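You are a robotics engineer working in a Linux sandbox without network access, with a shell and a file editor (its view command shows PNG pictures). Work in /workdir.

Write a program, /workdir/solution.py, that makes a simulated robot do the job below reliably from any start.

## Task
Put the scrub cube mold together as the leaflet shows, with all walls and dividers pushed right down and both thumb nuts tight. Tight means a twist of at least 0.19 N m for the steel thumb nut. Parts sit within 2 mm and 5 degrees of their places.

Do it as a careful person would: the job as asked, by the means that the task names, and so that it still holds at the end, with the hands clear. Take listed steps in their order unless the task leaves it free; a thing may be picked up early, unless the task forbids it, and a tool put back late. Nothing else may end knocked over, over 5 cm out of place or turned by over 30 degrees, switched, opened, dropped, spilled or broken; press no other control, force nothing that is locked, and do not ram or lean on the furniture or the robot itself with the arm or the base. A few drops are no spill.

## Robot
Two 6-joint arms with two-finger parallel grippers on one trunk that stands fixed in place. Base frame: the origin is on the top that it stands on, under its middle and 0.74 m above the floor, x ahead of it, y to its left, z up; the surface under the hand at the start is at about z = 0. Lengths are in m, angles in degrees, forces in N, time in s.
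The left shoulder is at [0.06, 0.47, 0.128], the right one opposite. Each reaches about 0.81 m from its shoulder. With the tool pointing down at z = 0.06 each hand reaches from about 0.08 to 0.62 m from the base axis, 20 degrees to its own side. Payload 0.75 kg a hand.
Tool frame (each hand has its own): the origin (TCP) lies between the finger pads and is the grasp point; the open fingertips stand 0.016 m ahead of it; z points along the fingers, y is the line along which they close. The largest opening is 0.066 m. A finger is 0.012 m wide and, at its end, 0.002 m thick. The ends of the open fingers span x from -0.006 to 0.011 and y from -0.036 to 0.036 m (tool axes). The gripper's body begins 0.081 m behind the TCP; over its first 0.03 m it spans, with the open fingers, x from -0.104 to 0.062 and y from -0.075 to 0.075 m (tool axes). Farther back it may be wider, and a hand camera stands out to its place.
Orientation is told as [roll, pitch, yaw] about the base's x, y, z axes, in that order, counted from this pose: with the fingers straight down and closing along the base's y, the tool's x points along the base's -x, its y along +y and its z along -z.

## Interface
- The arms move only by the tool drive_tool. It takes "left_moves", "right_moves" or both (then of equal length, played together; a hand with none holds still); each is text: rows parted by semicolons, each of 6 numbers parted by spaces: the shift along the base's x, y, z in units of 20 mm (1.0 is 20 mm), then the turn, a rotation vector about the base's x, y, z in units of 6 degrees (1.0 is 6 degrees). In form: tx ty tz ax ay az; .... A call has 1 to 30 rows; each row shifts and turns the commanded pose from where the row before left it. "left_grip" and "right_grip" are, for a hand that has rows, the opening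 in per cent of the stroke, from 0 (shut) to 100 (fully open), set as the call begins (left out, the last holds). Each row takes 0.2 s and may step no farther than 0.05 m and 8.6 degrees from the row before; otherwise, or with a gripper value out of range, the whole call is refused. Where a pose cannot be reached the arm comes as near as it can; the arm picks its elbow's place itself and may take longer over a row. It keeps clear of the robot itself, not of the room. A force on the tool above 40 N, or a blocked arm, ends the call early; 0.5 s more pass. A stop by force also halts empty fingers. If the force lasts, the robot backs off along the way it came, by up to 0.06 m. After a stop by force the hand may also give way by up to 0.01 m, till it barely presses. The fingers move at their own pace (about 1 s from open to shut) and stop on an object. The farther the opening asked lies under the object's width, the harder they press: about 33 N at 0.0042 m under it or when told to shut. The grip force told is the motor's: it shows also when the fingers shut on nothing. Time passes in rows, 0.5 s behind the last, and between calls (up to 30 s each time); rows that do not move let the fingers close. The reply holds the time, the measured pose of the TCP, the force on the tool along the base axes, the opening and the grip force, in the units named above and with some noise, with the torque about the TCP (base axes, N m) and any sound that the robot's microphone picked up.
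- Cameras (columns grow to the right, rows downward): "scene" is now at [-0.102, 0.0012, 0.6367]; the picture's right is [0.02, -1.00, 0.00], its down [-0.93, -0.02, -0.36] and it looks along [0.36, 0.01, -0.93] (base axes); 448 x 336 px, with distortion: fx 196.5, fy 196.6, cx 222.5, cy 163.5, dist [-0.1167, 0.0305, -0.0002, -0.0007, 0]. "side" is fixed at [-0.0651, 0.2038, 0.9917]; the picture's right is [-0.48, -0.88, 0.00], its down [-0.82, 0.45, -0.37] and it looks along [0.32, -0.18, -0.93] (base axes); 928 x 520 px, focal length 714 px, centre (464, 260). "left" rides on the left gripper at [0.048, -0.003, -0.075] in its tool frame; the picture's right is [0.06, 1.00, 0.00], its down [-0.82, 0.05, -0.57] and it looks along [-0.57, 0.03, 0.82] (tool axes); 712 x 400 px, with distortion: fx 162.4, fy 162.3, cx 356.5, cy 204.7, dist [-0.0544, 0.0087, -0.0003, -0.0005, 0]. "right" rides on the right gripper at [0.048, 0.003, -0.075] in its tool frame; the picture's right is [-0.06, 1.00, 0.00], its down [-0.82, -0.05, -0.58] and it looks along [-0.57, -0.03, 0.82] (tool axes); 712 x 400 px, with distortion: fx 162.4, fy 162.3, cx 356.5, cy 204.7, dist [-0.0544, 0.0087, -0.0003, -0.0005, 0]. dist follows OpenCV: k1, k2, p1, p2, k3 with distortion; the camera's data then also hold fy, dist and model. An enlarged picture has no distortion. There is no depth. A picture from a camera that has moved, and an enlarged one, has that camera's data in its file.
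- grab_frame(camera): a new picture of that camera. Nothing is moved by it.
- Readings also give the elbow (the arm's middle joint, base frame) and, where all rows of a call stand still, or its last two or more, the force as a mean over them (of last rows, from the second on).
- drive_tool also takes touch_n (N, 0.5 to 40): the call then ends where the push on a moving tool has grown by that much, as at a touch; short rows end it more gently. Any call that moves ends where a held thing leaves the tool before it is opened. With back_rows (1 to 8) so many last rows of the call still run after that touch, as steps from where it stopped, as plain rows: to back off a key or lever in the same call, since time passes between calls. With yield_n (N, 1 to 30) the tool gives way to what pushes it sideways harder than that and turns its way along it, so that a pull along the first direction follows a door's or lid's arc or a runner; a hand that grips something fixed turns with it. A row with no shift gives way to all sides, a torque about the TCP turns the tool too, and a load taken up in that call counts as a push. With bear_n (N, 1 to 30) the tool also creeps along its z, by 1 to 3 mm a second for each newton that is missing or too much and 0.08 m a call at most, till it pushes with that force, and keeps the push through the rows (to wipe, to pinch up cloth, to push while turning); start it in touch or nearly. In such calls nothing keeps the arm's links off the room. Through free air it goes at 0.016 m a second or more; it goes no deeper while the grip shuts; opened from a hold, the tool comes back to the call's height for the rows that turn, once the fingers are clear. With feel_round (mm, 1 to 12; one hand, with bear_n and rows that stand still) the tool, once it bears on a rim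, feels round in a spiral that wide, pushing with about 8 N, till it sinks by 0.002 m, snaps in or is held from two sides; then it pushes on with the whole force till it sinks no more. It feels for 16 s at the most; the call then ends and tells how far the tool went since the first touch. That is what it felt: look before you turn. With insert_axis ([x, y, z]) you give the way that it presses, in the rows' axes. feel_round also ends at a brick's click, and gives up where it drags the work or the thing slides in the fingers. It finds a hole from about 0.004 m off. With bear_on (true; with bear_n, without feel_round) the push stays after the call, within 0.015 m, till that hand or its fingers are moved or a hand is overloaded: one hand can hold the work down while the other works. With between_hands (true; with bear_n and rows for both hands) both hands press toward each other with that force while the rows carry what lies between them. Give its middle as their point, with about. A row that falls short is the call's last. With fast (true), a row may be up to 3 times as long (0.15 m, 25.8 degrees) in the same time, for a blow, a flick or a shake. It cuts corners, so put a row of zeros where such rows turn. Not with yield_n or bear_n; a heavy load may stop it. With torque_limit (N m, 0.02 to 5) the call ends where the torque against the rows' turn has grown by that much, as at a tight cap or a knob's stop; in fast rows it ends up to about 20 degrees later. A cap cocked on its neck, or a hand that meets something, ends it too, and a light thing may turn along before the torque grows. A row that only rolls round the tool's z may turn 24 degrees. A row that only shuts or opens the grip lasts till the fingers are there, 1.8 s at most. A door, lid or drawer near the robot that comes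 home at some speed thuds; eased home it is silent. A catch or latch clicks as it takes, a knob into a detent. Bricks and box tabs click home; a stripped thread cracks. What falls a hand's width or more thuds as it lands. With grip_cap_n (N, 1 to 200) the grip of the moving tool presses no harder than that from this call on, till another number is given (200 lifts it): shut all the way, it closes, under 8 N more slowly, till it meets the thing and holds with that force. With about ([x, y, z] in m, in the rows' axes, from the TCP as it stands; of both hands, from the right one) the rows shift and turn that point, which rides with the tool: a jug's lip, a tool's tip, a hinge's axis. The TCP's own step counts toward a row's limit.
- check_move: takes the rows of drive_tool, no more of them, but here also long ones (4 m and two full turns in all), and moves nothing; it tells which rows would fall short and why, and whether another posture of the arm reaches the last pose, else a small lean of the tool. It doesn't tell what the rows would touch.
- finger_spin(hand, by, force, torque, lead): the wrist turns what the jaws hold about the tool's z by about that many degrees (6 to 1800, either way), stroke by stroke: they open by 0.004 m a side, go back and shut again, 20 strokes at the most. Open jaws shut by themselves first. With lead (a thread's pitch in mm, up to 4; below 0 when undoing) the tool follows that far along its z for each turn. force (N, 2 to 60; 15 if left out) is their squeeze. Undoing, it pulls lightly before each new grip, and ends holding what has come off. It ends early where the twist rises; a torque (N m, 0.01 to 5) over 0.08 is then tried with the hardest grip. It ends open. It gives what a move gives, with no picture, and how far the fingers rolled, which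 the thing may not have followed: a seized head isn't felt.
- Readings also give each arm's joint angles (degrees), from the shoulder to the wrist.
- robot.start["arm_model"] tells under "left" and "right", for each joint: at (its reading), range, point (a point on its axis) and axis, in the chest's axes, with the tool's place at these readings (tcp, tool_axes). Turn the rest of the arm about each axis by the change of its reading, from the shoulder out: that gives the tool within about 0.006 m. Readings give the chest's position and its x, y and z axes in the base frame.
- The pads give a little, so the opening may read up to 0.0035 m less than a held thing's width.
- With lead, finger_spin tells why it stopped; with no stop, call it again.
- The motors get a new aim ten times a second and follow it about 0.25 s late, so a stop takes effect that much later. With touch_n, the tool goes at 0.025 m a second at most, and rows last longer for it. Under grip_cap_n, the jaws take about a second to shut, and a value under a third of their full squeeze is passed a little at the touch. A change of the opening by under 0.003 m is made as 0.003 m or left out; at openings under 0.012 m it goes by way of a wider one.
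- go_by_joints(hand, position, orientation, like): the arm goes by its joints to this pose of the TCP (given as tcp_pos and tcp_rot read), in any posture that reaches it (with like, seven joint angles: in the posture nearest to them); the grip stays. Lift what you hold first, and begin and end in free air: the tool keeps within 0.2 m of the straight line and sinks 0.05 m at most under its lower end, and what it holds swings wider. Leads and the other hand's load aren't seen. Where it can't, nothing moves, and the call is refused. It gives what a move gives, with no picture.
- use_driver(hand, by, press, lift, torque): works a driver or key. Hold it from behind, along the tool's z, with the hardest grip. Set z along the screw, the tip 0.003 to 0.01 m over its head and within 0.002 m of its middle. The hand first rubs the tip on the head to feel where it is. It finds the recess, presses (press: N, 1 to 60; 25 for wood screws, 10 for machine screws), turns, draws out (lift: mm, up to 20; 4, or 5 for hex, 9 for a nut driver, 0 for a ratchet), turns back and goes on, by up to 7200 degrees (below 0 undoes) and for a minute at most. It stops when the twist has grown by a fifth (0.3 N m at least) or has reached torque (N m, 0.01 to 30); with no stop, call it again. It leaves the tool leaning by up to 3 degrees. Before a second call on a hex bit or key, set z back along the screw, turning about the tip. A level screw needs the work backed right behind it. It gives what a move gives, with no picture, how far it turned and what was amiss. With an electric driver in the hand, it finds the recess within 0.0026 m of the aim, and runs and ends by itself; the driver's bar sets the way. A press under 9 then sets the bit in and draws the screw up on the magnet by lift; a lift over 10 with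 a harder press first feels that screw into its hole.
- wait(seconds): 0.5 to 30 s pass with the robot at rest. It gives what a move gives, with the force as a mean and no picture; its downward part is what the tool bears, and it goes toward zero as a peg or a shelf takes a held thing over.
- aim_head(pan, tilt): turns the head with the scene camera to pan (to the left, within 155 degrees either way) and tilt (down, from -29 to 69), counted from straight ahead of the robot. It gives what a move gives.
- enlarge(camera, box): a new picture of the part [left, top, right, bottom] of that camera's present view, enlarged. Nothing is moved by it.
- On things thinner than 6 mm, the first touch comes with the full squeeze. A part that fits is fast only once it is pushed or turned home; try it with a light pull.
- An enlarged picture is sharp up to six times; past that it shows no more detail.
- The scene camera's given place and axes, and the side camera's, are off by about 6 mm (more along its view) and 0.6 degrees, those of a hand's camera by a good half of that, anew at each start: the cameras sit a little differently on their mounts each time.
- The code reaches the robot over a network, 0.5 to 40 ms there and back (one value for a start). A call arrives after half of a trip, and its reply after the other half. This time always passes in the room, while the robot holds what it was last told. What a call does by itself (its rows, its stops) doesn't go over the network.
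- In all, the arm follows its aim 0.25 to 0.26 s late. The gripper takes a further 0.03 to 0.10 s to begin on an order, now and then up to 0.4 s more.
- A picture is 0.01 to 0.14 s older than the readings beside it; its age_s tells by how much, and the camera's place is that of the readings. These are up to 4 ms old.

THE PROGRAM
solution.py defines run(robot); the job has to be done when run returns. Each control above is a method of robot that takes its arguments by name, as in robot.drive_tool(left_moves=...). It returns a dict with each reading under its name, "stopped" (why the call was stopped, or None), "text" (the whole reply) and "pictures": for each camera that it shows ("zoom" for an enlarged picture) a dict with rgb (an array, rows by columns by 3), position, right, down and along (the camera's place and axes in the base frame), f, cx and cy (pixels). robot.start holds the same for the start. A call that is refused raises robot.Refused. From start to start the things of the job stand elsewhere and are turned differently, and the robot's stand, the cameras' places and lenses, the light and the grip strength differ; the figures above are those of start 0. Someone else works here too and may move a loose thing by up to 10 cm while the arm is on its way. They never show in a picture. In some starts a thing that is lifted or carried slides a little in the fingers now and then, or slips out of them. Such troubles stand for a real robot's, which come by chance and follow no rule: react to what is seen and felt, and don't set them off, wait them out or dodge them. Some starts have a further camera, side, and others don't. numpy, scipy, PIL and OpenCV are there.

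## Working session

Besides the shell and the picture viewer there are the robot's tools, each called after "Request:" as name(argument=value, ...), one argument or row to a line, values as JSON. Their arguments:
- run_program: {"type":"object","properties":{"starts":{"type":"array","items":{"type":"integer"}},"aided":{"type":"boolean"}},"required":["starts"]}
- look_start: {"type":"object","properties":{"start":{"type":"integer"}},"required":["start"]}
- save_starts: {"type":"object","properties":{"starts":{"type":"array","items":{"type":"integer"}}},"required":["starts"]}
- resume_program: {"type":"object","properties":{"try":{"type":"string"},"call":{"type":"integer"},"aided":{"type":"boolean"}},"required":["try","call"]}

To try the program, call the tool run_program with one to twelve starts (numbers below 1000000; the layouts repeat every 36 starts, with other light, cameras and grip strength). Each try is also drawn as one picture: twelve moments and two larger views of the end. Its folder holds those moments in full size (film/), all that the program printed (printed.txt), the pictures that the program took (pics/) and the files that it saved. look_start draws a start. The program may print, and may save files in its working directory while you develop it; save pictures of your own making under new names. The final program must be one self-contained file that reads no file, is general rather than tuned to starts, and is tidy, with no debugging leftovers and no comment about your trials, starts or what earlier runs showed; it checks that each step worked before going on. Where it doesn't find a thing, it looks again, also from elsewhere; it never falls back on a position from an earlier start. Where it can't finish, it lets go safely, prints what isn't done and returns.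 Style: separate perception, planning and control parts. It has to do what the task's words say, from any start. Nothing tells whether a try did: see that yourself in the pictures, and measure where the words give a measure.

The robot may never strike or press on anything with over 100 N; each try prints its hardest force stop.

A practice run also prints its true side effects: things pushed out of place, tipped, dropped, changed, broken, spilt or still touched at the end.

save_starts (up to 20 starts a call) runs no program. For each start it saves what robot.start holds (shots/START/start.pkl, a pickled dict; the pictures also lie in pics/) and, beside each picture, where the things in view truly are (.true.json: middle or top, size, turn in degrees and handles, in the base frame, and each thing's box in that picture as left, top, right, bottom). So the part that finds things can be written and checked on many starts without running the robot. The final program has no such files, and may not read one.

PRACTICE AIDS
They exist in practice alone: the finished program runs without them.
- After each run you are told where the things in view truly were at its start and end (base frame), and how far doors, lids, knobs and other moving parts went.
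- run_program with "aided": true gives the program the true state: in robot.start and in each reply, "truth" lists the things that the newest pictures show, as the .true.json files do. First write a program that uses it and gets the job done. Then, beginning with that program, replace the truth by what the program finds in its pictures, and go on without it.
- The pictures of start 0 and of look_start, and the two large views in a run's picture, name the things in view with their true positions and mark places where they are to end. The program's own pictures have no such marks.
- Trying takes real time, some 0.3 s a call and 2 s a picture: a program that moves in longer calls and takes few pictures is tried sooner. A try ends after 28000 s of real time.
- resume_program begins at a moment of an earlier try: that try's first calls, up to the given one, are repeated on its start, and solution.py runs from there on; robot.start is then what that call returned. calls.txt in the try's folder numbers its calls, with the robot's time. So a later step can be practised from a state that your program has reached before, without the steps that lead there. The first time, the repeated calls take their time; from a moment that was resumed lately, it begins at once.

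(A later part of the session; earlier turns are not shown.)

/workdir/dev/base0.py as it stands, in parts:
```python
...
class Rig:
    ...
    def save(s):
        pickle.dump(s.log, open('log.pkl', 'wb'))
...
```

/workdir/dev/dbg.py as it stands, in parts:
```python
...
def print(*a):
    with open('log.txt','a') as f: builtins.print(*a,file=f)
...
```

```bash
cd /workdir; cat src/40_survey.py; cat dev/dbg.py dev/e17.py dev/ed.py dev/sum.py
```

```text
# ======================================================================
# Perception: finding things with the scene camera
# ======================================================================

WORK_AREA = ((-0.1, 0.62), (-0.5, 0.65))
ON_ITS_SIDE = turn(X * np.pi / 2)


def outline_contrast(view, painted, centres, half_axes, margin):
    """For boxes at the centres: how much more of the paint lies just inside their outlines than just outside."""
    pixels, depth = view.project(centres)
    spans = view.project(centres[:, None] + half_axes)[0] - pixels[:, None]
    normals = unit(spans[..., ::-1] * [1, -1])
    middles = np.sign((normals @ spans.transpose(0, 2, 1)).round(6)) @ spans
    rim = middles[:, :, None] + np.linspace(-0.8, 0.8, 5)[:, None] * spans[:, :, None]
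    outward = (normals * (margin * view.f / depth)[:, None, None])[:, :, None]
    contrast = 0
    for side, sense in itertools.product((1, -1), repeat=2):
        spots = (pixels[:, None, None] + side * (rim - sense * outward)).reshape(len(centres), -1, 2)
        contrast += sense * cv2.remap(painted, spots.astype(np.float32), None, cv2.INTER_LINEAR)
    weights = np.sqrt(np.linalg.norm(spans, axis=2))
    return (contrast.reshape(-1, 3, 5).mean(2) * weights).sum(1) / (2 * weights.sum(1))


def table_grid(spacing):
    return np.stack(np.meshgrid(*(np.arange(*span, spacing) for span in WORK_AREA), [0.0]), -1).reshape(-1, 3)


def most_painted(view, painted, points, radius, most):
    """Indices of the points that have the most paint around them."""
    pixels, depth = view.project(points)
    around = cv2.GaussianBlur(painted, (0, 0), radius * view.f / np.median(depth))
    columns, rows = np.clip(pixels.round(), 0, view.size - 1).astype(int).T
    amount = around[rows, columns] * view.shows(pixels)
    return np.argsort(-amount)[:np.clip(np.sum(amount > 0.12), 1, most)]


def paint_patches(view, painted, size, rests, ground, count):
    """The likeliest poses of a box of that size and paint, resting on the ground in one of the given ways."""
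    margin, found = 0.035 * size[0], []
    yaws = np.arange(0, 180, 4) * DEG
    for rest in rests:
        centres = ground(table_grid(margin)) + Z * (np.abs(rest[2]) @ size / 2)
        centres = centres[most_painted(view, painted, centres, 0.3 * np.median(size), 5500)]
        rotations = [turn(Z * yaw) @ rest for yaw in yaws]
        scores = np.array([outline_contrast(view, painted, centres, (r * size / 2).T, margin) for r in rotations])
        for _ in range(count):
            yaw, spot = np.unravel_index(scores.argmax(), scores.shape)
            found.append((scores[yaw, spot], pose(centres[spot], rotations[yaw])))
            scores[:, np.all(np.abs((centres - centres[spot]) @ rotations[yaw]) < size / 2 + 0.012, axis=1)] = 0
    return [at for score, at in sorted(found, key=lambda entry: -entry[0])[:count] if score > 0.15]


def base_guesses(view, painted, size_mm, above_foot_mm):
    """Poses of the base on the board, from the paint of a slab of it."""
    size, low = np.array(size_mm) * MM, above_foot_mm * MM
    patches = paint_patches(view, painted, size, [np.eye(3)], lambda grid: grid + Z * (BOARD.size[2] + low), 3)
    return [shifted(at, -Z * (low + size[2] / 2)) for at in patches]


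def nut_guesses(view, painted, ground, count):
    """Poses of nuts, from dark spots that have the paint all round them."""
    tops = ground(table_grid(2 * MM)) + Z * NUT.size[2]
    tops = tops[most_painted(view, painted, tops, 5 * MM, 30000)]
    spots = view.project(tops[:, None] + np.c_[np.r_[[[0, 0]], circle(0, 0, 7 * MM, 8)], np.zeros(9)])[0]
    brightness = view.colours(spots).mean(2) + 20
    paint = np.sort(cv2.remap(painted, spots[:, 1:].astype(np.float32), None, cv2.INTER_LINEAR), axis=1)
    scores, found = paint[:, :3].mean(1) * (1 - brightness[:, 0] / brightness[:, 1:].min(1)), []
    while len(found) < count and scores.max() > 0.01:
        top = tops[scores.argmax()]
        found.append(pose(top - Z * NUT.size[2] / 2))
        scores[np.linalg.norm(tops - top, axis=1) < 0.02] = 0
    return found


def part_guesses(view, painted, shape, ground, count):
    if shape is NUT:
        return nut_guesses(view, painted, ground, count)
    return paint_patches(view, painted, shape.size, [np.eye(3), ON_ITS_SIDE], ground, count)


def board_guesses(view, painted, base):
    """Poses of the board, with its y toward its far edge: squarely under the base, or where its paint is."""
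    painted = cv2.morphologyEx(painted, cv2.MORPH_OPEN, np.ones((5, 5)))
    painted = cv2.morphologyEx(np.pad(painted, 40), cv2.MORPH_CLOSE, np.ones((71, 71)))[40:-40, 40:-40]
    patches = paint_patches(view, painted, BOARD.size, [np.eye(3)], lambda grid: grid, 1)
    tops = [base.pose] + [shifted(at, Z * BOARD.size[2] / 2) for at in patches]
    return [at @ flat_pose(x, y, 0, np.pi * (at[0, 1] < 0))
            for at in tops for x, y in itertools.product((0, 0.033, -0.033), repeat=2)]


class Survey:
    """Finds the kit from the head: by colour in a wide picture, then by edges in close ones."""
    AIMS = ((15, 62), (45, 66), (-20, 62))

    def __init__(self, robot):
        self.robot, self.correction = robot, np.eye(4)
        self.aim = self.lens = self.board_colour = None

    def picture(self, points, most=6.0):
        view = enlarged(self.robot, "scene", self.lens, apply(inverse(camera_pose(self.lens)), points), most)
        view.pose = view.pose @ self.correction
        return view

    def overviews(self):
        """A wide picture from one aim of the head after another."""
        for aim in self.AIMS:
            if aim != self.aim:
                self.robot.aim_head(pan=aim[0], tilt=aim[1])
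                self.aim, self.lens = aim, self.robot.grab_frame(camera="scene")["pictures"]["scene"]
            yield self.picture(apply(camera_pose(self.lens), [Z]), 1.7)

    def painted(self, view, shape):
        balanced = (view.image + 20) / (self.board_colour + 20) * 220 - 20
        return likeness(balanced, BALANCED_PAINTS[shape]).astype(np.float32) ** 4

    def find_kit(self):
        """Finds the base by its bright liner, the board under it, and by them the camera's true height and tilt."""
        for overview in self.overviews():
            for at in base_guesses(overview, (overview.image.min(2) / 255) ** 2, (176, 101, 1), 18.5):
                base = Body(BASE, at)
                close = self.picture(base.corners(), 5)
                if first_confirmed([match_edges([close], [base], [], [on_surface([base], 6, 3)])]):
                    board = self.find_board(base, overview)
                    if board and self.correct_camera([overview, close], base, board):
                        return Kit(base, board)
        return None

    def find_board(self, base, overview):
        around = apply(base.pose, np.c_[circle(0, 0, 0.115, 24), np.zeros(24)])
        self.board_colour = np.percentile(overview.colours(overview.project(around)[0][None])[0], 70, axis=0)
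        boards = [Body(BOARD, at) for at in board_guesses(overview, self.painted(overview, BOARD), base)]
        matches = [match_edges([overview], [board], [], [on_surface([board], 14, 2.5)]) for board in boards]
        return max(matches, key=lambda match: match.support).found if matches else None

    def correct_camera(self, views, base, board):
        camera = Freedom(views, base.centre, spread(0, [0.8, 0.8, 0]))
        camera.root[:3, 2] = 0.012 * unit(views[0].pose[:3, 3] - base.centre)
        match = match_edges(views, [base, board], [], [camera, on_surface([base], 1, 0.4), on_surface([board], 3, 0.5)])
        if match.support_of(board) < 0.6:
            return False
        match.adopt()
        self.correction = inverse(camera_pose(self.lens)) @ views[0].pose
        return True

    def find_mold(self, kit):
        """Finds the base again, with all that sits in it."""
        mold, last = kit.mold(), kit.base.pose
        for overview in self.overviews():
            for at in [last] + base_guesses(overview, self.painted(overview, BASE), (200, 160, 15), 0):
                move = at @ flat_pose(0, 0, 0, np.pi * (at[:3, 0] @ last[:3, 0] < 0)) @ inverse(last)
                twins = [Body(body.shape, move @ body.pose) for body in mold]
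                view = self.picture(twins[0].corners(), 5)
                if first_confirmed([match_edges([view], twins, [], [on_surface(twins, 6, 3)])]):
                    for body, twin in zip(mold, twins):
                        body.pose = twin.pose
                    first_confirmed([match_edges([overview], [kit.board], mold, [on_surface([kit.board], 3, 1)])])
                    return True
        return False

    def examine(self, shape, guess, others):
        """The best match of the part near the guess: resting level or not, and either way round."""
        view, matches = self.picture(Body(shape, guess).corners()), []
        on_edge, axes = shape.thin and guess[2, 2] > 0.5, turn(Z * heading(guess[:3, 0]))
        level = spread([3, 3, 0.3], [1.2 if on_edge else 0.2, 0.2, 3], axes)
        free = spread(3, [1.2 if on_edge else 5, 5, 5], axes)
        free[:3, 2] = 0.012 * unit(view.pose[:3, 3] - guess[:3, 3])
        for flip, root in itertools.product(mistakable_turns(Body(shape, guess)), (level, free)):
            part = Body(shape, guess @ flip)
            match = match_edges([view], [part], others, [Freedom([part], part.centre, root)])
            unusual = int(root is free) + (part.pose[2, 2] < -0.5)
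            matches.append((match.support - 0.03 * unusual, match))
        return max(matches, key=lambda entry: entry[0])[1]

    def find_parts(self, kit, shape, count, hints=()):
        """Finds that many loose parts of a shape anew; hints are poses worth a look."""
        kit.loose = [part for part in kit.loose if part.shape is not shape]
        others, matches, found = kit.bodies(), [], []
        alike = [body for body in others if body.shape is shape or (body.shape, shape) == (LONG_WALL, SHORT_WALL)]
        for overview in self.overviews():
            painted = self.painted(overview, shape)
            for known in alike:
                cv2.fillConvexPoly(painted, cv2.convexHull(overview.project(known.corners())[0].astype(np.int32)), 0)
            guesses = part_guesses(overview, painted, shape, kit.ground, 2 * count + 6)
            for tried, guess in enumerate([*hints, *guesses], 1):
                matches.append(self.examine(shape, guess, others))
                found = distinct_parts(matches, kit)[:count]
                if tried >= len(hints) + 2 * count and len(found) == count and found[-1].support > 0.8:
                    break
            if len(found) == count:
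                break
        kit.loose += [toppled_outward(match.found, kit.board) for match in found]


def toppled_outward(part, board):
    """A short wall on its side looks the same either way up; its top is taken to have fallen away from the board."""
    top = part.pose[:3, 2]
    if part.shape is SHORT_WALL and abs(top[2]) < 0.5 and top @ (part.centre - board.centre) < 0:
        part.pose = part.pose @ pose(rotation=turn(Y * np.pi))
    return part


def distinct_parts(matches, kit):
    """The confirmed matches, best first, leaving out those that would stand in a better one or in a placed part."""
    found, taken = [], list(kit.placed)
    for match in sorted(matches, key=lambda candidate: -candidate.support):
        part = match.found
        room = part.shape.size / 2 + 0.008
        clashes = [np.all(np.abs(apply(inverse(a.pose), b.centre)) < room)
                   for other in taken if other.shape is part.shape for a, b in ((part, other), (other, part))]
        if match.support > CONFIRMED + 0.04 and match.count > 24 and not any(clashes):
            found.append(match)
            taken.append(part)
    return found


import pickle, time
np.set_printoptions(precision=2, suppress=True, linewidth=200)
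SH={'long mold wall':LONG_WALL,'short mold wall':SHORT_WALL,'long divider':LONG_DIVIDER,'short divider':SHORT_DIVIDER,'steel thumb nut':NUT,'mold base':BASE,'mold parts board':BOARD}
def fs(s): return '[%s | %s]'%(' '.join('%5.2f'%v for v in s[:3]/MM),' '.join('%5.2f'%v for v in s[3:]/DEG))
def draw(p,scale=1):
    im=np.clip(p.view.image,0,255).astype(np.uint8)
    im=cv2.resize(im,None,fx=scale,fy=scale,interpolation=cv2.INTER_CUBIC)
    ag=(p.weights*np.exp(-.5*(p.offsets/1.2)**2)).max(1) if len(p.points) else []
    for uv,a in zip(p.pixels,ag):
        cv2.circle(im,tuple(int(round(v*16)) for v in (uv+.5)*scale-.5),18,(0,255,0) if a>.4 else (0,90,255) if a>.15 else (255,0,0),-1,cv2.LINE_AA,4)
    return im
_n=[0]
def dump(m,tag):
    for p in m.probes:
        _n[0]+=1; cv2.imwrite('m%03d_%s.jpg'%(_n[0],tag),draw(p)[...,::-1],[cv2.IMWRITE_JPEG_QUALITY,92])
    return _n[0]
class Proxy:
    def __init__(s,robot,n=0): s.__dict__.update(r=robot,n=n,start=robot.start,last=robot.start,truth=robot.start.get('truth'))
    def __getattr__(s,k):
        if k.startswith('__') or k=='r': raise AttributeError(k)
        f=getattr(s.r,k)
        if k=='Refused': return f
        def g(**a):
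            s.n+=1; r=f(**a)
            if 'left_tcp_pos' in r: s.last=r
            if r.get('truth'): s.truth=r['truth']
            for key in r:
                if 'sound' in key or 'hear' in key or 'micro' in key: print('   SOUND',s.n,key,r[key])
            if r.get('stopped'): print('   STOP',s.n,k,r['stopped'])
            return r
        return g
_G=globals()
class _Pk(pickle.Pickler):
    def persistent_id(s,o):
        if type(o) is Proxy: return 'robot'
        if isinstance(o,type) and _G.get(o.__name__) is o: return o.__name__
        if isinstance(o,Shape):
            for k,v in _G.items():
                if v is o: return k
        if isinstance(o,type) and o.__name__=='Refused': return 'Refused'
        if isinstance(o,Step): return 'STEPS[%d]'%STEPS.index(o)
def checkpoint(P,state,tag):
    with open('ck_%d.pkl'%P.n,'wb') as f: _Pk(f).dump(state)
    print('== checkpoint',P.n,tag,'t=%.0f'%P.last['time'])
def restore(robot,run,n):
    P=Proxy(robot,n)
    class U(pickle.Unpickler):
        def persistent_load(s,k): return P if k=='robot' else robot.Refused if k=='Refused' else eval(k,_G)
    return P,U(open('/workdir/runs/%s/ck_%d.pkl'%(run,n),'rb')).load()
import builtins
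def print(*a):
    with open('log.txt','a') as f: builtins.print(*a,file=f)
import sys,os,traceback
_me=match_edges; _M=[]; _last={'hold':(0,0),'mold':(0,0)}; JOB=None
def match_edges(*a,**k):
    m=_me(*a,**k); _M.append((m,m.bodies[0].pose)); del _M[:-40]; return m
def _watch(tag):
    f=_G['measure_'+tag]
    def g(*a,**k):
        _M.clear(); ok=f(*a,**k); m=max(_M,key=lambda x:x[0].support)[0]; c=_last[tag+'n']=_last.get(tag+'n',0)+1
        d=step_between(_M[0][1],m.bodies[0].pose); big=norm(d[:3])>.002 or norm(d[3:])>1.5*DEG
        _last[tag]=(dump(m,tag) if (tag=='part' or m.support<0.85 or big or c%6==0) else 0,m.support); _last[tag+'v']=len(m.probes)
        if not ok or big or m.support<0.8: print('  #%d'%_last[tag][0],tag,'' if ok else 'FAILED',fs(d),' '.join('%.2f'%x[0].support for x in _M),m.count)
        return ok
    _G['measure_'+tag]=g
for _t in ('hold','mold','part'): _watch(_t)
def _wrap(cls,name,before=None,after=None):
    f=getattr(cls,name)
    def g(s,*a,**k):
        if before: before(s,*a)
        r=f(s,*a,**k)
        if after: after(s,r)
        return r
    setattr(cls,name,g)
_iow=is_other_way_round
def is_other_way_round(*a):
    _M.clear(); r=_iow(*a); print('  way',r,' '.join('%.2f'%x[0].support for x in _M)); return r
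def _true(P,part):
    T=[t for t in P.truth or [] if SH.get(t['name']) is part.shape]
    if not T: return ''
    t=min(T,key=lambda t:norm(t['centre']-part.centre)); z=part.corners()[:,2]
    return 'T %s %s'%(((t['centre']-part.centre)/MM).round(1),((t['foot_top_z']-np.r_[z.min(),z.max()])/MM).round(1))+' foot %.0f'%(t['foot_top_z'][0]/MM)
def _say(s,r):
    a=s.arm; fr=sys._getframe(2); L=fr.f_locals
    print('   ',fr.f_code.co_name[:4],L.get('stalls',' '),fs(s.offset()),'c%d'%a.robot.n,'F%.0f,%.0f,%.1f'%tuple(a.force),'#%d %.2f'%_last['hold'],'v%d'%_last.get('holdv',0),'#%d %.2f'%_last['mold'],_true(s.arm.robot,s.part))
def _base(s): return 'base %s %.1f'%(s.kit.base.centre/MM,heading(s.kit.base.pose[:3,0])/DEG)
def _where(p): return '%s yaw %.0f roll %.0f pitch %.0f'%((p.centre/MM).round(),heading(p.pose[:3,0])/DEG,np.arctan2(-p.pose[2,1],p.pose[2,2])/DEG,np.arcsin(p.pose[2,0])/DEG)
def _move(j,mv):
    print('MOVE',mv.step.shape.name,mv.arm.side,((j.kit.base.pose@mv.seat)[:2,3]/MM).round(),'from',_where(mv.part),'OFFER' if mv.offer else '','cost %.1f'%mv.cost,'lean %.0f'%np.degrees(np.arcsin(mv.grip[2,0])))
_nm=next_move
def next_move(arms,kit,step):
    if JOB: checkpoint(arms[0].robot,JOB,step.shape.name)
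    return _nm(arms,kit,step)
_EX=[]
_wrap(Survey,'examine',after=lambda s,r:_EX.append(r))
_fp=Survey.find_parts
def _fp2(s,kit,shape,count,*a):
    _EX.clear(); n=s.robot.n; _fp(s,kit,shape,count,*a); print('SURVEY',shape.name,count,'c%d..%d'%(n,s.robot.n),'rest',' '.join('%.2f'%v for v in sorted((m.support for m in _EX if m.found not in kit.loose),reverse=True)[:5]))
    for m in _EX:
        if m.found in kit.loose: print('  FOUND #%d %.2f'%(dump(m,'survey'),m.support),_where(m.found),_true(s.robot,m.found))
    if a or sum(p.shape is shape for p in kit.loose)<count: print('  TRUE',[(t['centre'],t['yaw'],t['tilt']) for t in s.robot.truth or [] if SH.get(t['name']) is shape])
Survey.find_parts=_fp2
_wrap(Job,'make',before=_move)
_wrap(Job,'look_afresh',before=lambda j,st:checkpoint(j.survey.robot,j,'afresh'))
_wrap(Job,'clear_hands',before=lambda j:checkpoint(j.survey.robot,j,'clear'))
_wrap(Job,'hand_over',before=lambda j,*a:checkpoint(j.survey.robot,j,'handover'),after=lambda j,r:print('  handed'))
_wrap(Job,'calibrate',after=lambda j,r:print('CAL',[(len(a.calibration.sightings),fs(step_between(a.told_mount,a.mount))) for a in j.arms]))
_wrap(Fitter,'look',after=_say)
_wrap(Fitter,'lower',before=lambda s:(print('  hold',fs(step_between(inverse(s.move.grip),s.arm.hold)),'w',s.arm.opening,'stretch %.3f'%s.arm.stretch(s.arm.hand),np.degrees(s.arm.joints).round()),checkpoint(s.arm.robot,JOB,'lower')),after=lambda s,r:print('  lowered t=%.0f'%s.arm.robot.last['time']))
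_wrap(NutFitter,'fasten',before=lambda s:checkpoint(s.arm.robot,JOB,'tighten'),after=lambda s,r:print('  TIGHT',s.arm.torque,_base(s)))
_wrap(NutFitter,'nut_height',after=lambda s,r:print('      hand',(s.arm.hand[:3,3]-s.part.centre)/MM,s.arm.hand[:2,2]/DEG,_base(s)))
def _placed(kit,part,seat):
    if JOB and JOB.handlers: s=JOB.handlers[0]; print('  SEATED #%d %.2f'%_last['part'],'v%d'%_last['partv'],fs(s.offset()),s.end_heights()/MM,_true(s.arm.robot,part))
_wrap(Kit,'place',before=_placed)
def finish(job):
    try:
        for step in STEPS: job.do_step(step)
        print('DONE t=%.0f'%job.survey.robot.last['time'])
    except job.troubles as e: print('NOT DONE',e,job.missing())
    for a in job.arms: job.park(a)
def run(robot):
    try: run1(robot)
    except Exception: print('CRASH',traceback.format_exc()); raise
_restore=restore
def restore(*a):
    P,j=_restore(*a)
    for arm in j.arms:
        if not hasattr(arm,'lead'): arm.lead=Lead()
        if not hasattr(arm,'tried_grips'): arm.tried_grips=[]
    return P,j
def run1(robot):
    global JOB
    P=Proxy(robot); JOB=j=Job(P); j.prepare(); finish(j)
def sub(f,a,b):
    f='/workdir/src/'+[n for n in __import__('os').listdir('/workdir/src') if n.startswith(str(f))][0]
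    s=open(f).read(); assert s.count(a)==1,(f,a,s.count(a)); open(f,'w').write(s.replace(a,b))
def span(f,a,b,new):
    f='/workdir/src/'+[n for n in __import__('os').listdir('/workdir/src') if n.startswith(str(f))][0]
    s=open(f).read(); assert s.count(a)==1,(f,a,s.count(a)); i=s.index(a); k=s.index(b,i+1); open(f,'w').write(s[:i]+new+s[k:])
import sys,glob,re
for f in sorted(glob.glob('/workdir/runs/%s*/log.txt'%sys.argv[1]),key=lambda f:int(f.split('start')[1].split('/')[0])):
    out=[]; n=0; ck=0
    def flush():
        global n
        if n: out.append(str(n))
        n=0
    for l in open(f):
        w=l.split()
        if not w: continue
        if l.startswith('== check'): ck=w[2]
        if w[0]=='lowe': n+=1
        if w[0]=='MOVE': flush(); out.append('| '+w[1][0].upper()+w[2][0]+w[3][0]+('*' if 'OFFER' in l else '')+(':'+w[-1] if w[-1] not in('0','-0') else ''))
        if w[0]=='TIGHT': flush(); out.append('T'+l.split(']')[0].split()[-1][1:])
        if w[0]=='STOP' and 'torque grew' not in l: out.append('<STOP %s %s>'%(w[1],l.split(':',1)[-1].strip()[:30]))
        if w[0]=='SOUND' and 'None' not in l and '[]' not in l: out.append('<'+l.strip()[:50]+'>')
        if w[0] in('Looking','Trying','NOT','CRASH','Stopped,','DROP'): flush(); out.append('\n    @%s '%ck+l.strip()[:90])
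        if w[0]=='DONE': flush(); out.append(l.strip())
    print(f.split('/')[3][9:],' '.join(out))
```

```bash
cd /workdir; ls runs/031_start52/m04[3-9]* runs/031_start52/m05[0-3]* runs/031_start69/m05[2-5]*; grep -n "short wall" -A28 runs/031_start52/log.txt | sed -n 30,110p | cut -c1-190
```

```text
runs/031_start52/m043_mold.jpg
runs/031_start52/m044_hold.jpg
runs/031_start52/m045_hold.jpg
runs/031_start52/m046_mold.jpg
runs/031_start52/m047_survey.jpg
runs/031_start52/m048_part.jpg
runs/031_start52/m049_part.jpg
runs/031_start52/m050_part.jpg
runs/031_start52/m051_part.jpg
runs/031_start52/m052_hold.jpg
runs/031_start52/m053_mold.jpg
runs/031_start69/m052_part.jpg
runs/031_start69/m053_part.jpg
runs/031_start69/m054_survey.jpg
runs/031_start69/m055_part.jpg
--
55:== checkpoint 147 short wall t=115
56:MOVE short wall left [250. 150.] from [  4. 271.  18.] yaw -118 roll -0 pitch -0  cost 0.1 lean 0
57-  way False 1.00 0.76
58-  #29 part  [ 2.68  3.75  0.61 | -0.02 -0.05 -0.07] 1.00 76
59-  #32 mold  [ 3.68 -1.29  1.12 | -0.06  0.07  0.51] 0.99 151
60-    carr   [-3.72  1.14 68.75 |  0.27  0.38 -0.39] c160 F-4,8,-3.6 #0 0.98 v1 #32 0.99 T [ 3.7 -0.9 -0.3] [ 0.1 -0.7] foot 98
61-  hold [-0.34 -0.07 -1.32 |  0.01 -0.24 -0.00] w 0.0109 stretch 0.422 [ 58.   9. 103.  -2.  69.  57.]
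62-== checkpoint 161 lower t=131
63-    lowe 0 [ 0.66 -0.46 44.30 | -0.39  0.15  0.47] c162 F0,-1,3.3 #0 0.99 v1 #0 0.99 T [ 3.7 -0.3 -0.6] [-0.4  0.2] foot 73
64-    lowe 0 [-0.26 -0.12 31.41 | -0.08 -1.41 -0.00] c169 F3,-5,-3.7 #0 0.99 v1 #0 1.00 T [ 4.  -0.7  0.2] [-0.6  0. ] foot 59
65-    lowe 0 [-0.62  0.20 21.51 |  0.19  0.25  0.19] c171 F1,-0,3.1 #0 0.98 v1 #0 0.99 T [ 3.6 -0.3 -0.1] [ 0.2 -0.3] foot 51
66-    lowe 0 [ 1.45  0.05 13.91 |  0.18 -0.20  0.20] c173 F0,-0,6.3 #33 0.99 v1 #0 0.98 T [ 4.3 -0.3 -0.1] [-0.  -0.1] foot 43
67-    lowe 0 [ 0.28 -0.12  5.18 |  0.04 -0.11 -0.16] c175 F1,-1,3.5 #0 0.98 v1 #34 0.98 T [ 4.5 -0.3  0.4] [-0.6  0.4] foot 34
68-    lowe 0 [ 0.46 -0.34 -0.38 | -0.00 -0.14  0.09] c179 F2,-3,13.0 #0 0.97 v1 #0 0.99 T [ 4.3 -0.1 -0.2] [-0.  -0.3] foot 29
69-  lowered t=149
70-    insp   [ 1.73  0.58 -0.36 |  0.06 -0.09 -0.24] c185 F-6,11,-3.2 #0 0.97 v1 #0 0.96 T [ 4.7 -0.4 -0.6] [-0.6 -0.6] foot 29
71-  SEATED #37 0.98 v3 [ 0.19 -0.46  0.03 | -0.33  0.06  0.08] [ 0.09 -0.03] T [ 6.2  0.5 -1. ] [-0.9 -1. ] foot 29
72:== checkpoint 187 short wall t=155
73:MOVE short wall left [253.  -0.] from [252. 308.  27.] yaw -90 roll -0 pitch -0  cost 0.1 lean 0
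74-  way False 0.99 0.75
75-  #38 part  [ 3.11 -0.93  0.38 |  0.05  0.31  0.01] 0.99 78
76-    carr   [-1.22  0.77 67.84 |  0.05  1.23  0.40] c200 F-6,14,-4.6 #0 0.98 v1 #0 0.97 T [ 6.6 -1.5 -1.7] [-1.5 -2.9] foot 94
77-  hold [-0.66 -0.07  0.28 | -0.12  0.83 -0.03] w 0.0109 stretch 0.546 [  68.   34.   63.   -2.   85. -114.]
78-== checkpoint 201 lower t=170
79-  #41 mold  [-0.89  1.51 -1.03 |  0.05 -0.02  0.12] 0.96 228
80-    lowe 0 [-1.00  1.32 42.78 | -0.02  0.05 -0.22] c202 F0,-5,2.7 #0 0.98 v1 #41 0.96 T [ 6.3 -1.4 -1.2] [-2.2 -1.2] foot 68
81-    lowe 0 [-0.08 -0.06 29.28 |  0.30 -1.58  0.00] c209 F-5,11,-2.3 #42 0.97 v1 #0 0.96 T [ 6.7 -1.  -1. ] [-1.6 -0.4] foot 55
82-    lowe 0 [ 0.05  0.43 21.79 | -0.03 -0.08  0.01] c211 F2,-5,2.9 #0 0.99 v1 #43 0.96 T [ 5.7 -1.6 -0.9] [-1.7 -1. ] foot 49
83-    lowe 0 [-0.57 -0.01 12.23 | -0.13  0.24  0.13] c213 F-1,3,2.3 #0 0.99 v1 #0 0.96 T [ 5.7 -0.8 -1.5] [-1.2 -1.9] foot 40
84-    lowe 0 [ 0.69  0.23  4.03 |  0.03 -0.04  0.21] c215 F0,-2,3.9 #0 1.00 v1 #0 0.95 T [ 6.  -1.6 -1.3] [-2.2 -0.4] foot 31
85-    lowe 0 [-0.91  0.49  1.75 |  0.29 -0.18  0.16] c218 F4,-8,10.0 #0 0.99 v1 #0 0.95 T [ 5.3 -1.4 -2. ] [-1.9 -2. ] foot 29
86-  #44 hold  [ 2.10  0.13  1.53 | -0.08 -0.75  0.08] 0.89 0.98 56
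87-    lowe 0 [-1.36  0.09  3.42 |  0.43  1.09  0.22] c223 F1,-4,11.5 #44 0.98 v1 #0 0.94 T [ 4.2 -0.8 -3.5] [-2.3 -4.8] foot 29
88-    lowe 1 [-1.47  0.18  3.31 |  0.40  0.86  0.33] c229 F-5,14,2.6 #45 0.97 v1 #0 0.95 T [ 4.3 -0.8 -2.7] [-2.7 -3.6] foot 29
89-    lowe 2 [-1.27  0.16  3.28 |  0.42  0.78  0.36] c235 F-4,14,4.1 #0 0.97 v1 #46 0.94 T [ 4.3 -0.9 -3.4] [-2.5 -3.3] foot 29
90-    lowe 3 [-1.23  0.08  2.86 |  0.48  0.72  0.21] c241 F-4,12,3.6 #0 0.97 v1 #0 0.93 T [ 4.6 -1.3 -3.2] [-2.5 -3.9] foot 29
91-    lowe 4 [-1.38  0.06  2.89 |  0.28  0.86  0.24] c247 F-4,12,3.1 #0 0.97 v1 #0 0.94 T [ 4.5 -1.3 -3.2] [-2.3 -4.2] foot 29
92-    lowe 5 [-1.19  0.12  2.82 |  0.55  0.52  0.16] c253 F-3,13,5.7 #0 0.97 v1 #0 0.94 T [ 4.9 -1.4 -3.2] [-2.5 -3.8] foot 29
93-    lowe 6 [-1.08  0.17  2.54 |  0.50  0.32  0.20] c259 F-3,12,4.6 #0 1.00 v1 #0 0.94 T [ 4.  -1.5 -3. ] [-2.6 -3.4] foot 29
94:Looking afresh: the short wall does not go in.
95-== checkpoint 259 clear t=234
96-== checkpoint 264 afresh t=241
97:SURVEY short wall 1 c266..272 rest 1.00 0.71 0.70 0.69
98-  FOUND #47 1.00 [247.   2.  50.] yaw -180 roll -0 pitch -0 T [ 6.5 -1.  -3. ] [-2.6 -3.4] foot 29
99-  TRUE [([0.254, 0.001, 0.047], -180.0, 0), ([0.257, 0.15, 0.047], 0.0, 0)]
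100:== checkpoint 272 short wall t=241
101:MOVE short wall right [251.   2.] from [247.   2.  50.] yaw -180 roll -0 pitch -0  cost -499.9 lean 0
102-  way False 1.00 0.73
103-  #48 part  [ 3.51 -0.23  0.77 | -0.22 -0.04 -0.01] 0.92 70
104-  hold [ 1.17  0.00 -0.57 | -0.00  0.32  0.00] w 0.0109 stretch 0.524 [  68.   34.   71.    1.   73. -113.]
105-== checkpoint 282 lower t=251
106-    lowe 0 [-0.91  1.00  3.20 |  1.48  1.30  0.27] c283 F-5,-12,-0.2 #52 0.98 v1 #0 0.97 T [ 2.9 -0.5 -3.1] [-1.7 -4.5] foot 29
107-    lowe 0 [-0.77 -0.30  2.63 | -0.07  0.65  0.06] c289 F1,2,17.7 #0 0.97 v1 #53 0.95 T [ 4.  -1.5 -2.4] [-1.7 -3.1] foot 29
108-    lowe 1 [-0.74 -0.21  2.47 | -0.10  0.52  0.04] c292 F6,13,3.3 #0 0.98 v1 #0 0.94 T [ 3.9 -0.6 -2.6] [-2.  -3.1] foot 29
109-    lowe 2 [-0.74 -0.33  2.46 | -0.16  0.46  0.04] c298 F5,12,4.2 #0 0.98 v1 #0 0.94 T [ 3.9 -0.6 -2.6] [-2.  -3.1] foot 29
110-    lowe 3 [-0.90 -0.21  2.49 |  0.13  0.76  0.03] c301 F6,12,3.9 #0 0.98 v1 #0 0.93 T [ 3.7 -0.4 -2.5] [-1.7 -3.3] foot 29
111-  lowered t=272
112-    insp   [ 1.12  0.72 -0.26 | -0.24 -0.15 -0.10] c307 F-7,-19,-5.3 #0 0.98 v1 #0 0.97 T [ 4.4 -0.2 -0. ] [ 0.  -0.1] foot 29
113-  SEATED #56 0.98 v3 [ 1.17 -0.01 -0.34 | -0.13 -0.05 -0.01] [-0.39 -0.29] T [ 4.5 -0.9  0.1] [ 0.2 -0.1] foot 29
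114-== checkpoint 309 thumb nut t=278
115-MOVE thumb nut left [186.  95.] from [380. 111.  17.] yaw -0 roll 0 pitch -0  cost 0.1 lean 0
116-  way False 0.99
117-  #57 part  [-1.40 -1.58 -0.26 | -0.14 -0.01  0.00] 0.99 44
118-    carr   [ 0.83  0.09 33.11 |  0.25  0.09  0.04] c324 F5,-12,-0.4 #60 0.97 v1 #0 0.93 T [ 4.6 -2.   0.9] [-0.1  1.5] foot 98
119-  hold [-0.55  0.01 -0.13 |  0.04 -0.34 -0.00] w 0.0248 stretch 0.437 [71. 11. 99. -2. 70. 99.]
120-== checkpoint 325 lower t=300
121-    lowe 0 [ 2.32 -1.37 20.32 |  0.17 -0.37  0.24] c326 F0,-2,2.9 #0 0.98 v1 #61 0.95 T [ 4.1 -1.5  0.2] [0.3 0.8] foot 85
122-    lowe 0 [-0.12 -0.22 10.17 |  0.05 -0.01  0.10] c331 F-0,-2,4.3 #0 0.97 v1 #0 0.95 T [ 4.1 -2.6 -0.1] [-0.1  0.6] foot 75
123-    lowe 0 [-0.56  0.33  5.72 |  0.20 -0.07  0.06] c334 F2,-3,13.2 #0 0.97 v1 #0 0.97 T [ 4.1 -1.6 -0.1] [-0.   0.6] foot 71
124-  lowered t=306
125-== checkpoint 334 tighten t=306
126-    nut_   [-0.14  0.77  5.74 |  0.19  0.06 -0.10] c337 F-1,4,-2.7 #0 0.97 v1 #0 0.96 T [ 4.1 -1.6 -0.1] [-0.   0.6] foot 71
127-      hand [ 1.07  0.89 14.4 ] [-0.47 -0.08] base [251.21  78.29   9.77] 89.7
128-  #63 mold  [-0.86  1.65  0.84 | -0.05  0.05  0.34] 0.97 225
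129-    nut_   [-0.11  1.67  5.38 | -0.12 -0.06 -0.34] c344 F1,-5,0.4 #0 0.97 v1 #63 0.97 T [ 4.6 -1.2 -0.8] [-0.7 -0.1] foot 70
```

```bash
cd /workdir; cat dev/lib.py; cat dev/e19.py dev/e22.py; cat dev/ar.sh
```

```text
import glob,pickle,json,time,sys
for _f in sorted(glob.glob('/workdir/src/[1-9]*.py')): exec(compile(open(_f).read(),_f,'exec'))
from PIL import Image
np.set_printoptions(precision=2,suppress=True,linewidth=200)
SH={'long mold wall':LONG_WALL,'short mold wall':SHORT_WALL,'long divider':LONG_DIVIDER,'short divider':SHORT_DIVIDER,'steel thumb nut':NUT,'mold base':BASE,'mold parts board':BOARD}
def truth(s):
    T={}
    for f in glob.glob(f'/workdir/shots/{s%36}/pics/*.true.json'):
        for t in json.load(open(f))['things']: T[(t['name'],tuple(t['centre']))]=t
    out=[]
    for k in sorted(T):
        t=T[k]
        if t['name'] not in SH: continue
        c=list(t['centre']); sh=SH[t['name']]
        if sh in (BASE,BOARD): c[2]=0.009
        b=Body(sh,flat_pose(*c,t['yaw']*DEG)); b.tilt=t['tilt']; out.append(b)
    return out
def fs(s): return '[%s | %s]'%(' '.join('%5.2f'%v for v in s[:3]/MM),' '.join('%5.2f'%v for v in s[3:]/DEG))
def draw(p,scale=1):
    im=np.clip(p.view.image,0,255).astype(np.uint8)
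    im=cv2.resize(im,None,fx=scale,fy=scale,interpolation=cv2.INTER_CUBIC)
    ag=(p.weights*np.exp(-.5*(p.offsets/1.2)**2)).max(1) if len(p.points) else []
    for uv,a in zip(p.pixels,ag):
        cv2.circle(im,tuple(int(round(v*16)) for v in (uv+.5)*scale-.5),20,(0,255,0) if a>.4 else (0,90,255) if a>.15 else (255,0,0),-1,cv2.LINE_AA,4)
    return im
def sheet(ims,out='/tmp/a.png',cols=2):
    w=max(i.shape[1] for i in ims); h=max(i.shape[0] for i in ims)
    W=Image.new('RGB',(w*cols,h*((len(ims)+cols-1)//cols)))
    for k,i in enumerate(ims): W.paste(Image.fromarray(np.clip(i,0,255).astype(np.uint8)),(w*(k%cols),h*(k//cols)))
    W.save(out)
def tcp(r,h):
    return pose(r[h+'_tcp_pos'],Rotation.from_euler('xyz',r[h+'_tcp_rot'],degrees=True).as_matrix()@np.diag([-1.,1,-1]))
def looks(path):
    L=pickle.load(open(path,'rb')); last=None
    for n,k,r,c in L:
        if 'left_tcp_pos' in r: last=r
        if n=='enlarge': yield k['camera'],r['pictures']['zoom'],last,c
def zooms(run):
    calls=[int(l.split()[0]) for l in open(f'/workdir/runs/{run}/calls.txt') if 'enlarge' in l]
    files=sorted(glob.glob(f'/workdir/runs/{run}/pics/*_zoom.png'),key=lambda f:int(f.split('/')[-1].split('_')[0]))
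    return dict(zip(calls[-len(files):],files))
def picture(f):
    d=json.load(open(f[:-4]+'.json')); d['rgb']=np.array(Image.open(f).convert('RGB')); return d
class Replay:
    def __init__(s,run): s.z=zooms(run); s.n=0
    def enlarge(s,**k): return {'pictures':{'zoom':picture(s.z[s.n])}}
def restore(run,n):
    P=Replay(run); P.n=n; G=globals()
    class U(pickle.Unpickler):
        def persistent_load(s,k): return P if k=='robot' else RuntimeError if k=='Refused' else eval(k,G)
    j=U(open('/workdir/runs/%s/ck_%d.pkl'%(run,n),'rb')).load()
    for a in j.arms: a.__dict__.setdefault('lead',Lead()); a.__dict__.setdefault('tried_grips',[])
    return P,j
def cks(run): return [(int(l.split()[2]),l.split()[3]) for l in open(f'/workdir/runs/{run}/log.txt') if l.startswith('== checkpoint')]
def run1(robot):
    global JOB
    P,j=restore(robot,'024_start10',580); JOB=j
    def stop(s):
        if P.n>650: raise ZeroDivisionError
    _wrap(Fitter,'look',before=stop)
    try: finish(j)
    except ZeroDivisionError: pass
def at(s,h,y=0,swing=0,x=0,dip=1.4):
    half=s.part.shape.size[0]/2; d=np.sign(s.arm.hold[0,0])*dip*MM
    aim=pose((x*MM,y*MM,h*MM),turn([0,d/half,swing*MM/half]))
    return seat_of(s.move,s.kit)@s.foot()@aim@inverse(s.arm.hold@s.foot())
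def wig(s,h0,h1,A,mode,n=16,per=2):
    low=np.sign(s.arm.hold[0,0]); G=[]
    for t in np.linspace(0,1,n+1)[1:]:
        w=A*np.sin(2*np.pi*per*t)
        G.append(at(s,h0+(h1-h0)*t,*{'y':(w,0),'low':(w/2,low*w/2),'high':(w/2,-low*w/2)}[mode]))
    s.go(*G,pace=.02)
def plain(s):
    s.go(at(s,35.4),pace=.003); s.line_up(at(s,35.4)); s.go(at(s,31),pace=.003)
def sweep(A,m1,m2,**k):
    def f(s): wig(s,37.6,35,A,m1,**k); wig(s,35,31,A,m2,**k)
    return f
STR={'plain':plain,'y2':sweep(2,'y','y'),'yh2':sweep(2,'y','high'),'lh3.5':sweep(3.5,'low','high'),'yh3.5':sweep(3.5,'y','high')}
NT=30
def trials(s):
    rng=np.random.default_rng(1); a=s.arm
    s.look()
    for k in range(NT):
        name=list(STR)[k%len(STR)]; h0=a.hold; b0=s.kit.base.centre.copy()
        s.go(at(s,47,*rng.normal(size=3)*2),pace=.006)
        s.line_up(at(s,42)); s.line_up(at(s,38.9))
        STR[name](s); s.look()
        e=s.end_heights()/MM
        print('TRIAL',name,'OK' if e.max()<34 else 'no',e,'swivel %.1f'%(step_between(h0,a.hold)[4]/DEG),'learnt',np.degrees(a.lead.learnt[:,1:3]).ravel())
        s.go(shifted(a.hand,Z*.012),pace=.004)
        if abs(step_between(inverse(s.grip),a.hold)[4])>20*DEG: break
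    raise ZeroDivisionError
def run1(robot):
    global JOB
    P,j=restore(robot,*(('024_start10',580) if robot.start['time']<560 else ('024_start26',658))); JOB=j
    Fitter.lower=trials
    try:
        if P.n==658: j.handlers[0].lower()
        else: finish(j)
    except ZeroDivisionError: pass
#!/bin/bash
# ar.sh run pattern before after
grep -m${5:-1} -B$3 -A$4 -- "$2" /workdir/runs/$1/log.txt | sed -e 's/#0 //g' -e 's/  */ /g' -e 's/\. / /g' -e 's/\[ /[/g' -e 's/\] \[[^]]*\] foot.*/]/' | cut -c1-150
```

```bash
cd /workdir; python3 -c "
from PIL import Image
fs=['runs/031_start52/m042_hold.jpg','runs/031_start52/m044_hold.jpg','runs/031_start52/m046_mold.jpg','runs/031_start52/m047_survey.jpg']
ims=[Image.open(f) for f in fs]; print([i.size for i in ims])
w=max(i.size[0] for i in ims);h=max(i.size[1] for i in ims)
W=Image.new('RGB',(2*w,2*h))
for k,i in enumerate(ims): W.paste(i,(w*(k%2),h*(k//2)))
W.save('/tmp/a.png')"
```

```text
[(712, 398), (712, 398), (712, 398), (448, 333)]
```

View /tmp/a.png

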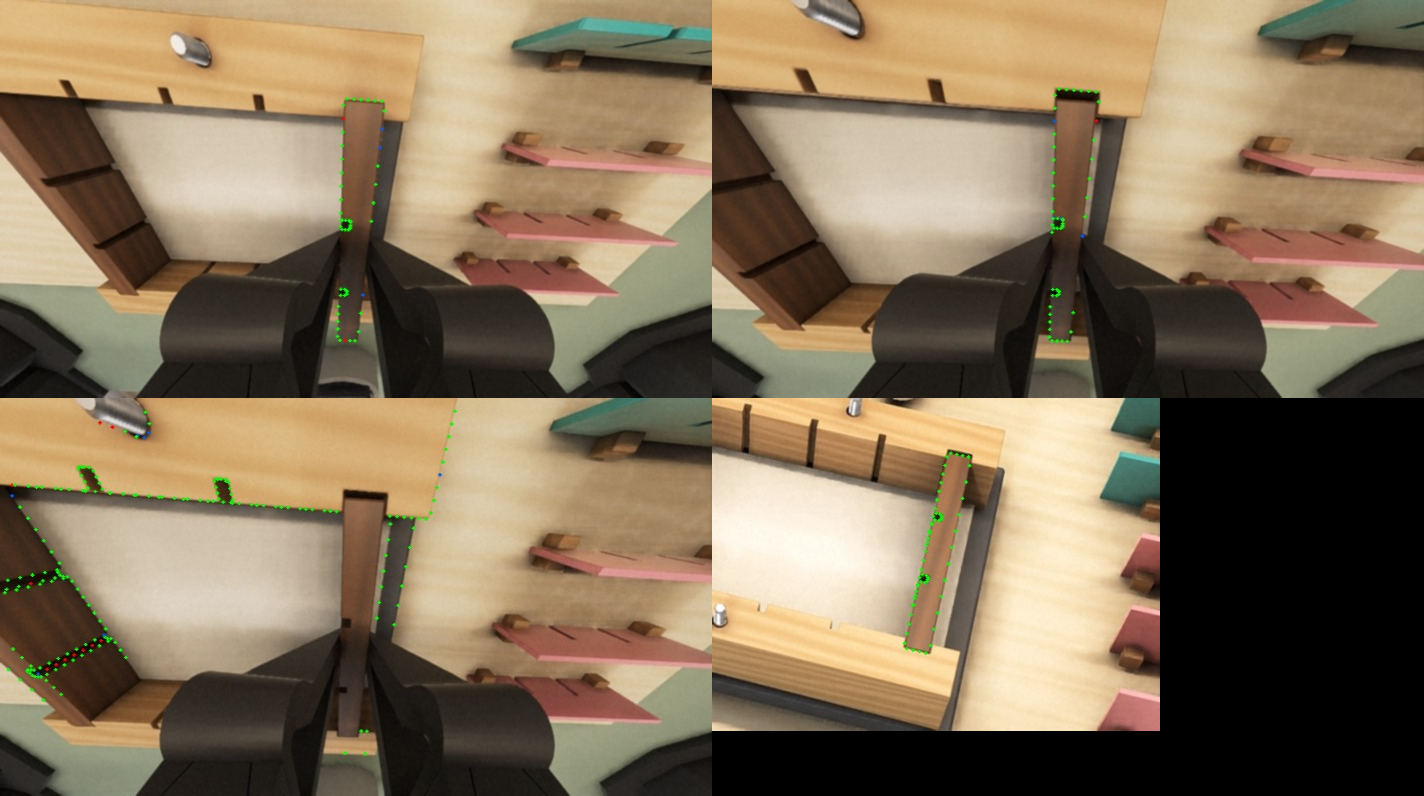

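```bash
cd /workdir; dev/ar.sh 031_start69 "not right down" 8 6; python3 -c "
from PIL import Image
import glob
fs=sorted(glob.glob('runs/031_start69/m05[1-4]*'))
ims=[Image.open(f) for f in fs]; print(fs)
w=max(i.size[0] for i in ims);h=max(i.size[1] for i in ims)
W=Image.new('RGB',(2*w,2*h))
for k,i in enumerate(ims): W.paste(i,(w*(k%2),h*(k//2)))
W.save('/tmp/a.png')"
```

```text
 lowe 0 [0.22 0.29 30.69 | 0.17 -1.38 -0.24] c238 F9,20,0.0 0.98 v1 0.98 T [0.3 3.6 -0.5]
 lowe 0 [0.54 0.12 21.82 | 0.26 -0.04 0.11] c240 F8,19,-0.6 0.98 v1 #49 0.98 T [0.1 3.6 -0.5]
 lowe 0 [0.98 -0.10 14.16 | -0.23 0.01 -0.26] c242 F0,2,3.9 0.98 v1 0.97 T [0.5 3.4 -0.1]
 lowe 0 [0.50 -0.35 6.92 | -0.34 -0.02 -0.19] c244 F1,2,3.2 0.98 v1 0.96 T [-0.3 3.3 0 ]
 lowe 0 [0.26 -0.39 0.39 | 0.03 -0.29 -0.13] c247 F1,5,11.4 #50 0.99 v1 0.96 T [0.6 4 -0.3]
 lowered t=209
 insp [0.11 0.38 -0.13 | -0.07 -0.06 0.05] c253 F-7,-20,-5.4 #50 0.99 v1 0.96 T [0.4 4.4 0.1]
 #53 part [-0.17 0.58 2.27 | -0.32 0.29 0.06] 0.97 194
Looking afresh: the short wall is not right down.
== checkpoint 255 clear t=215
== checkpoint 259 afresh t=220
SURVEY short wall 1 c261..267 rest 1.00 0.63 0.62 0.58
 FOUND #54 1.00 [306 -3 49.] yaw 180 roll -0 pitch 0 T [2.3 3.8 -2.3]
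 TRUE [([0.307, 0.149, 0.047], 0.0, 0), ([0.308, 0.001, 0.047], -180.0, 0)]
== checkpoint 267 short wall t=220
['runs/031_start69/m051_part.jpg', 'runs/031_start69/m052_part.jpg', 'runs/031_start69/m053_part.jpg', 'runs/031_start69/m054_survey.jpg']
```

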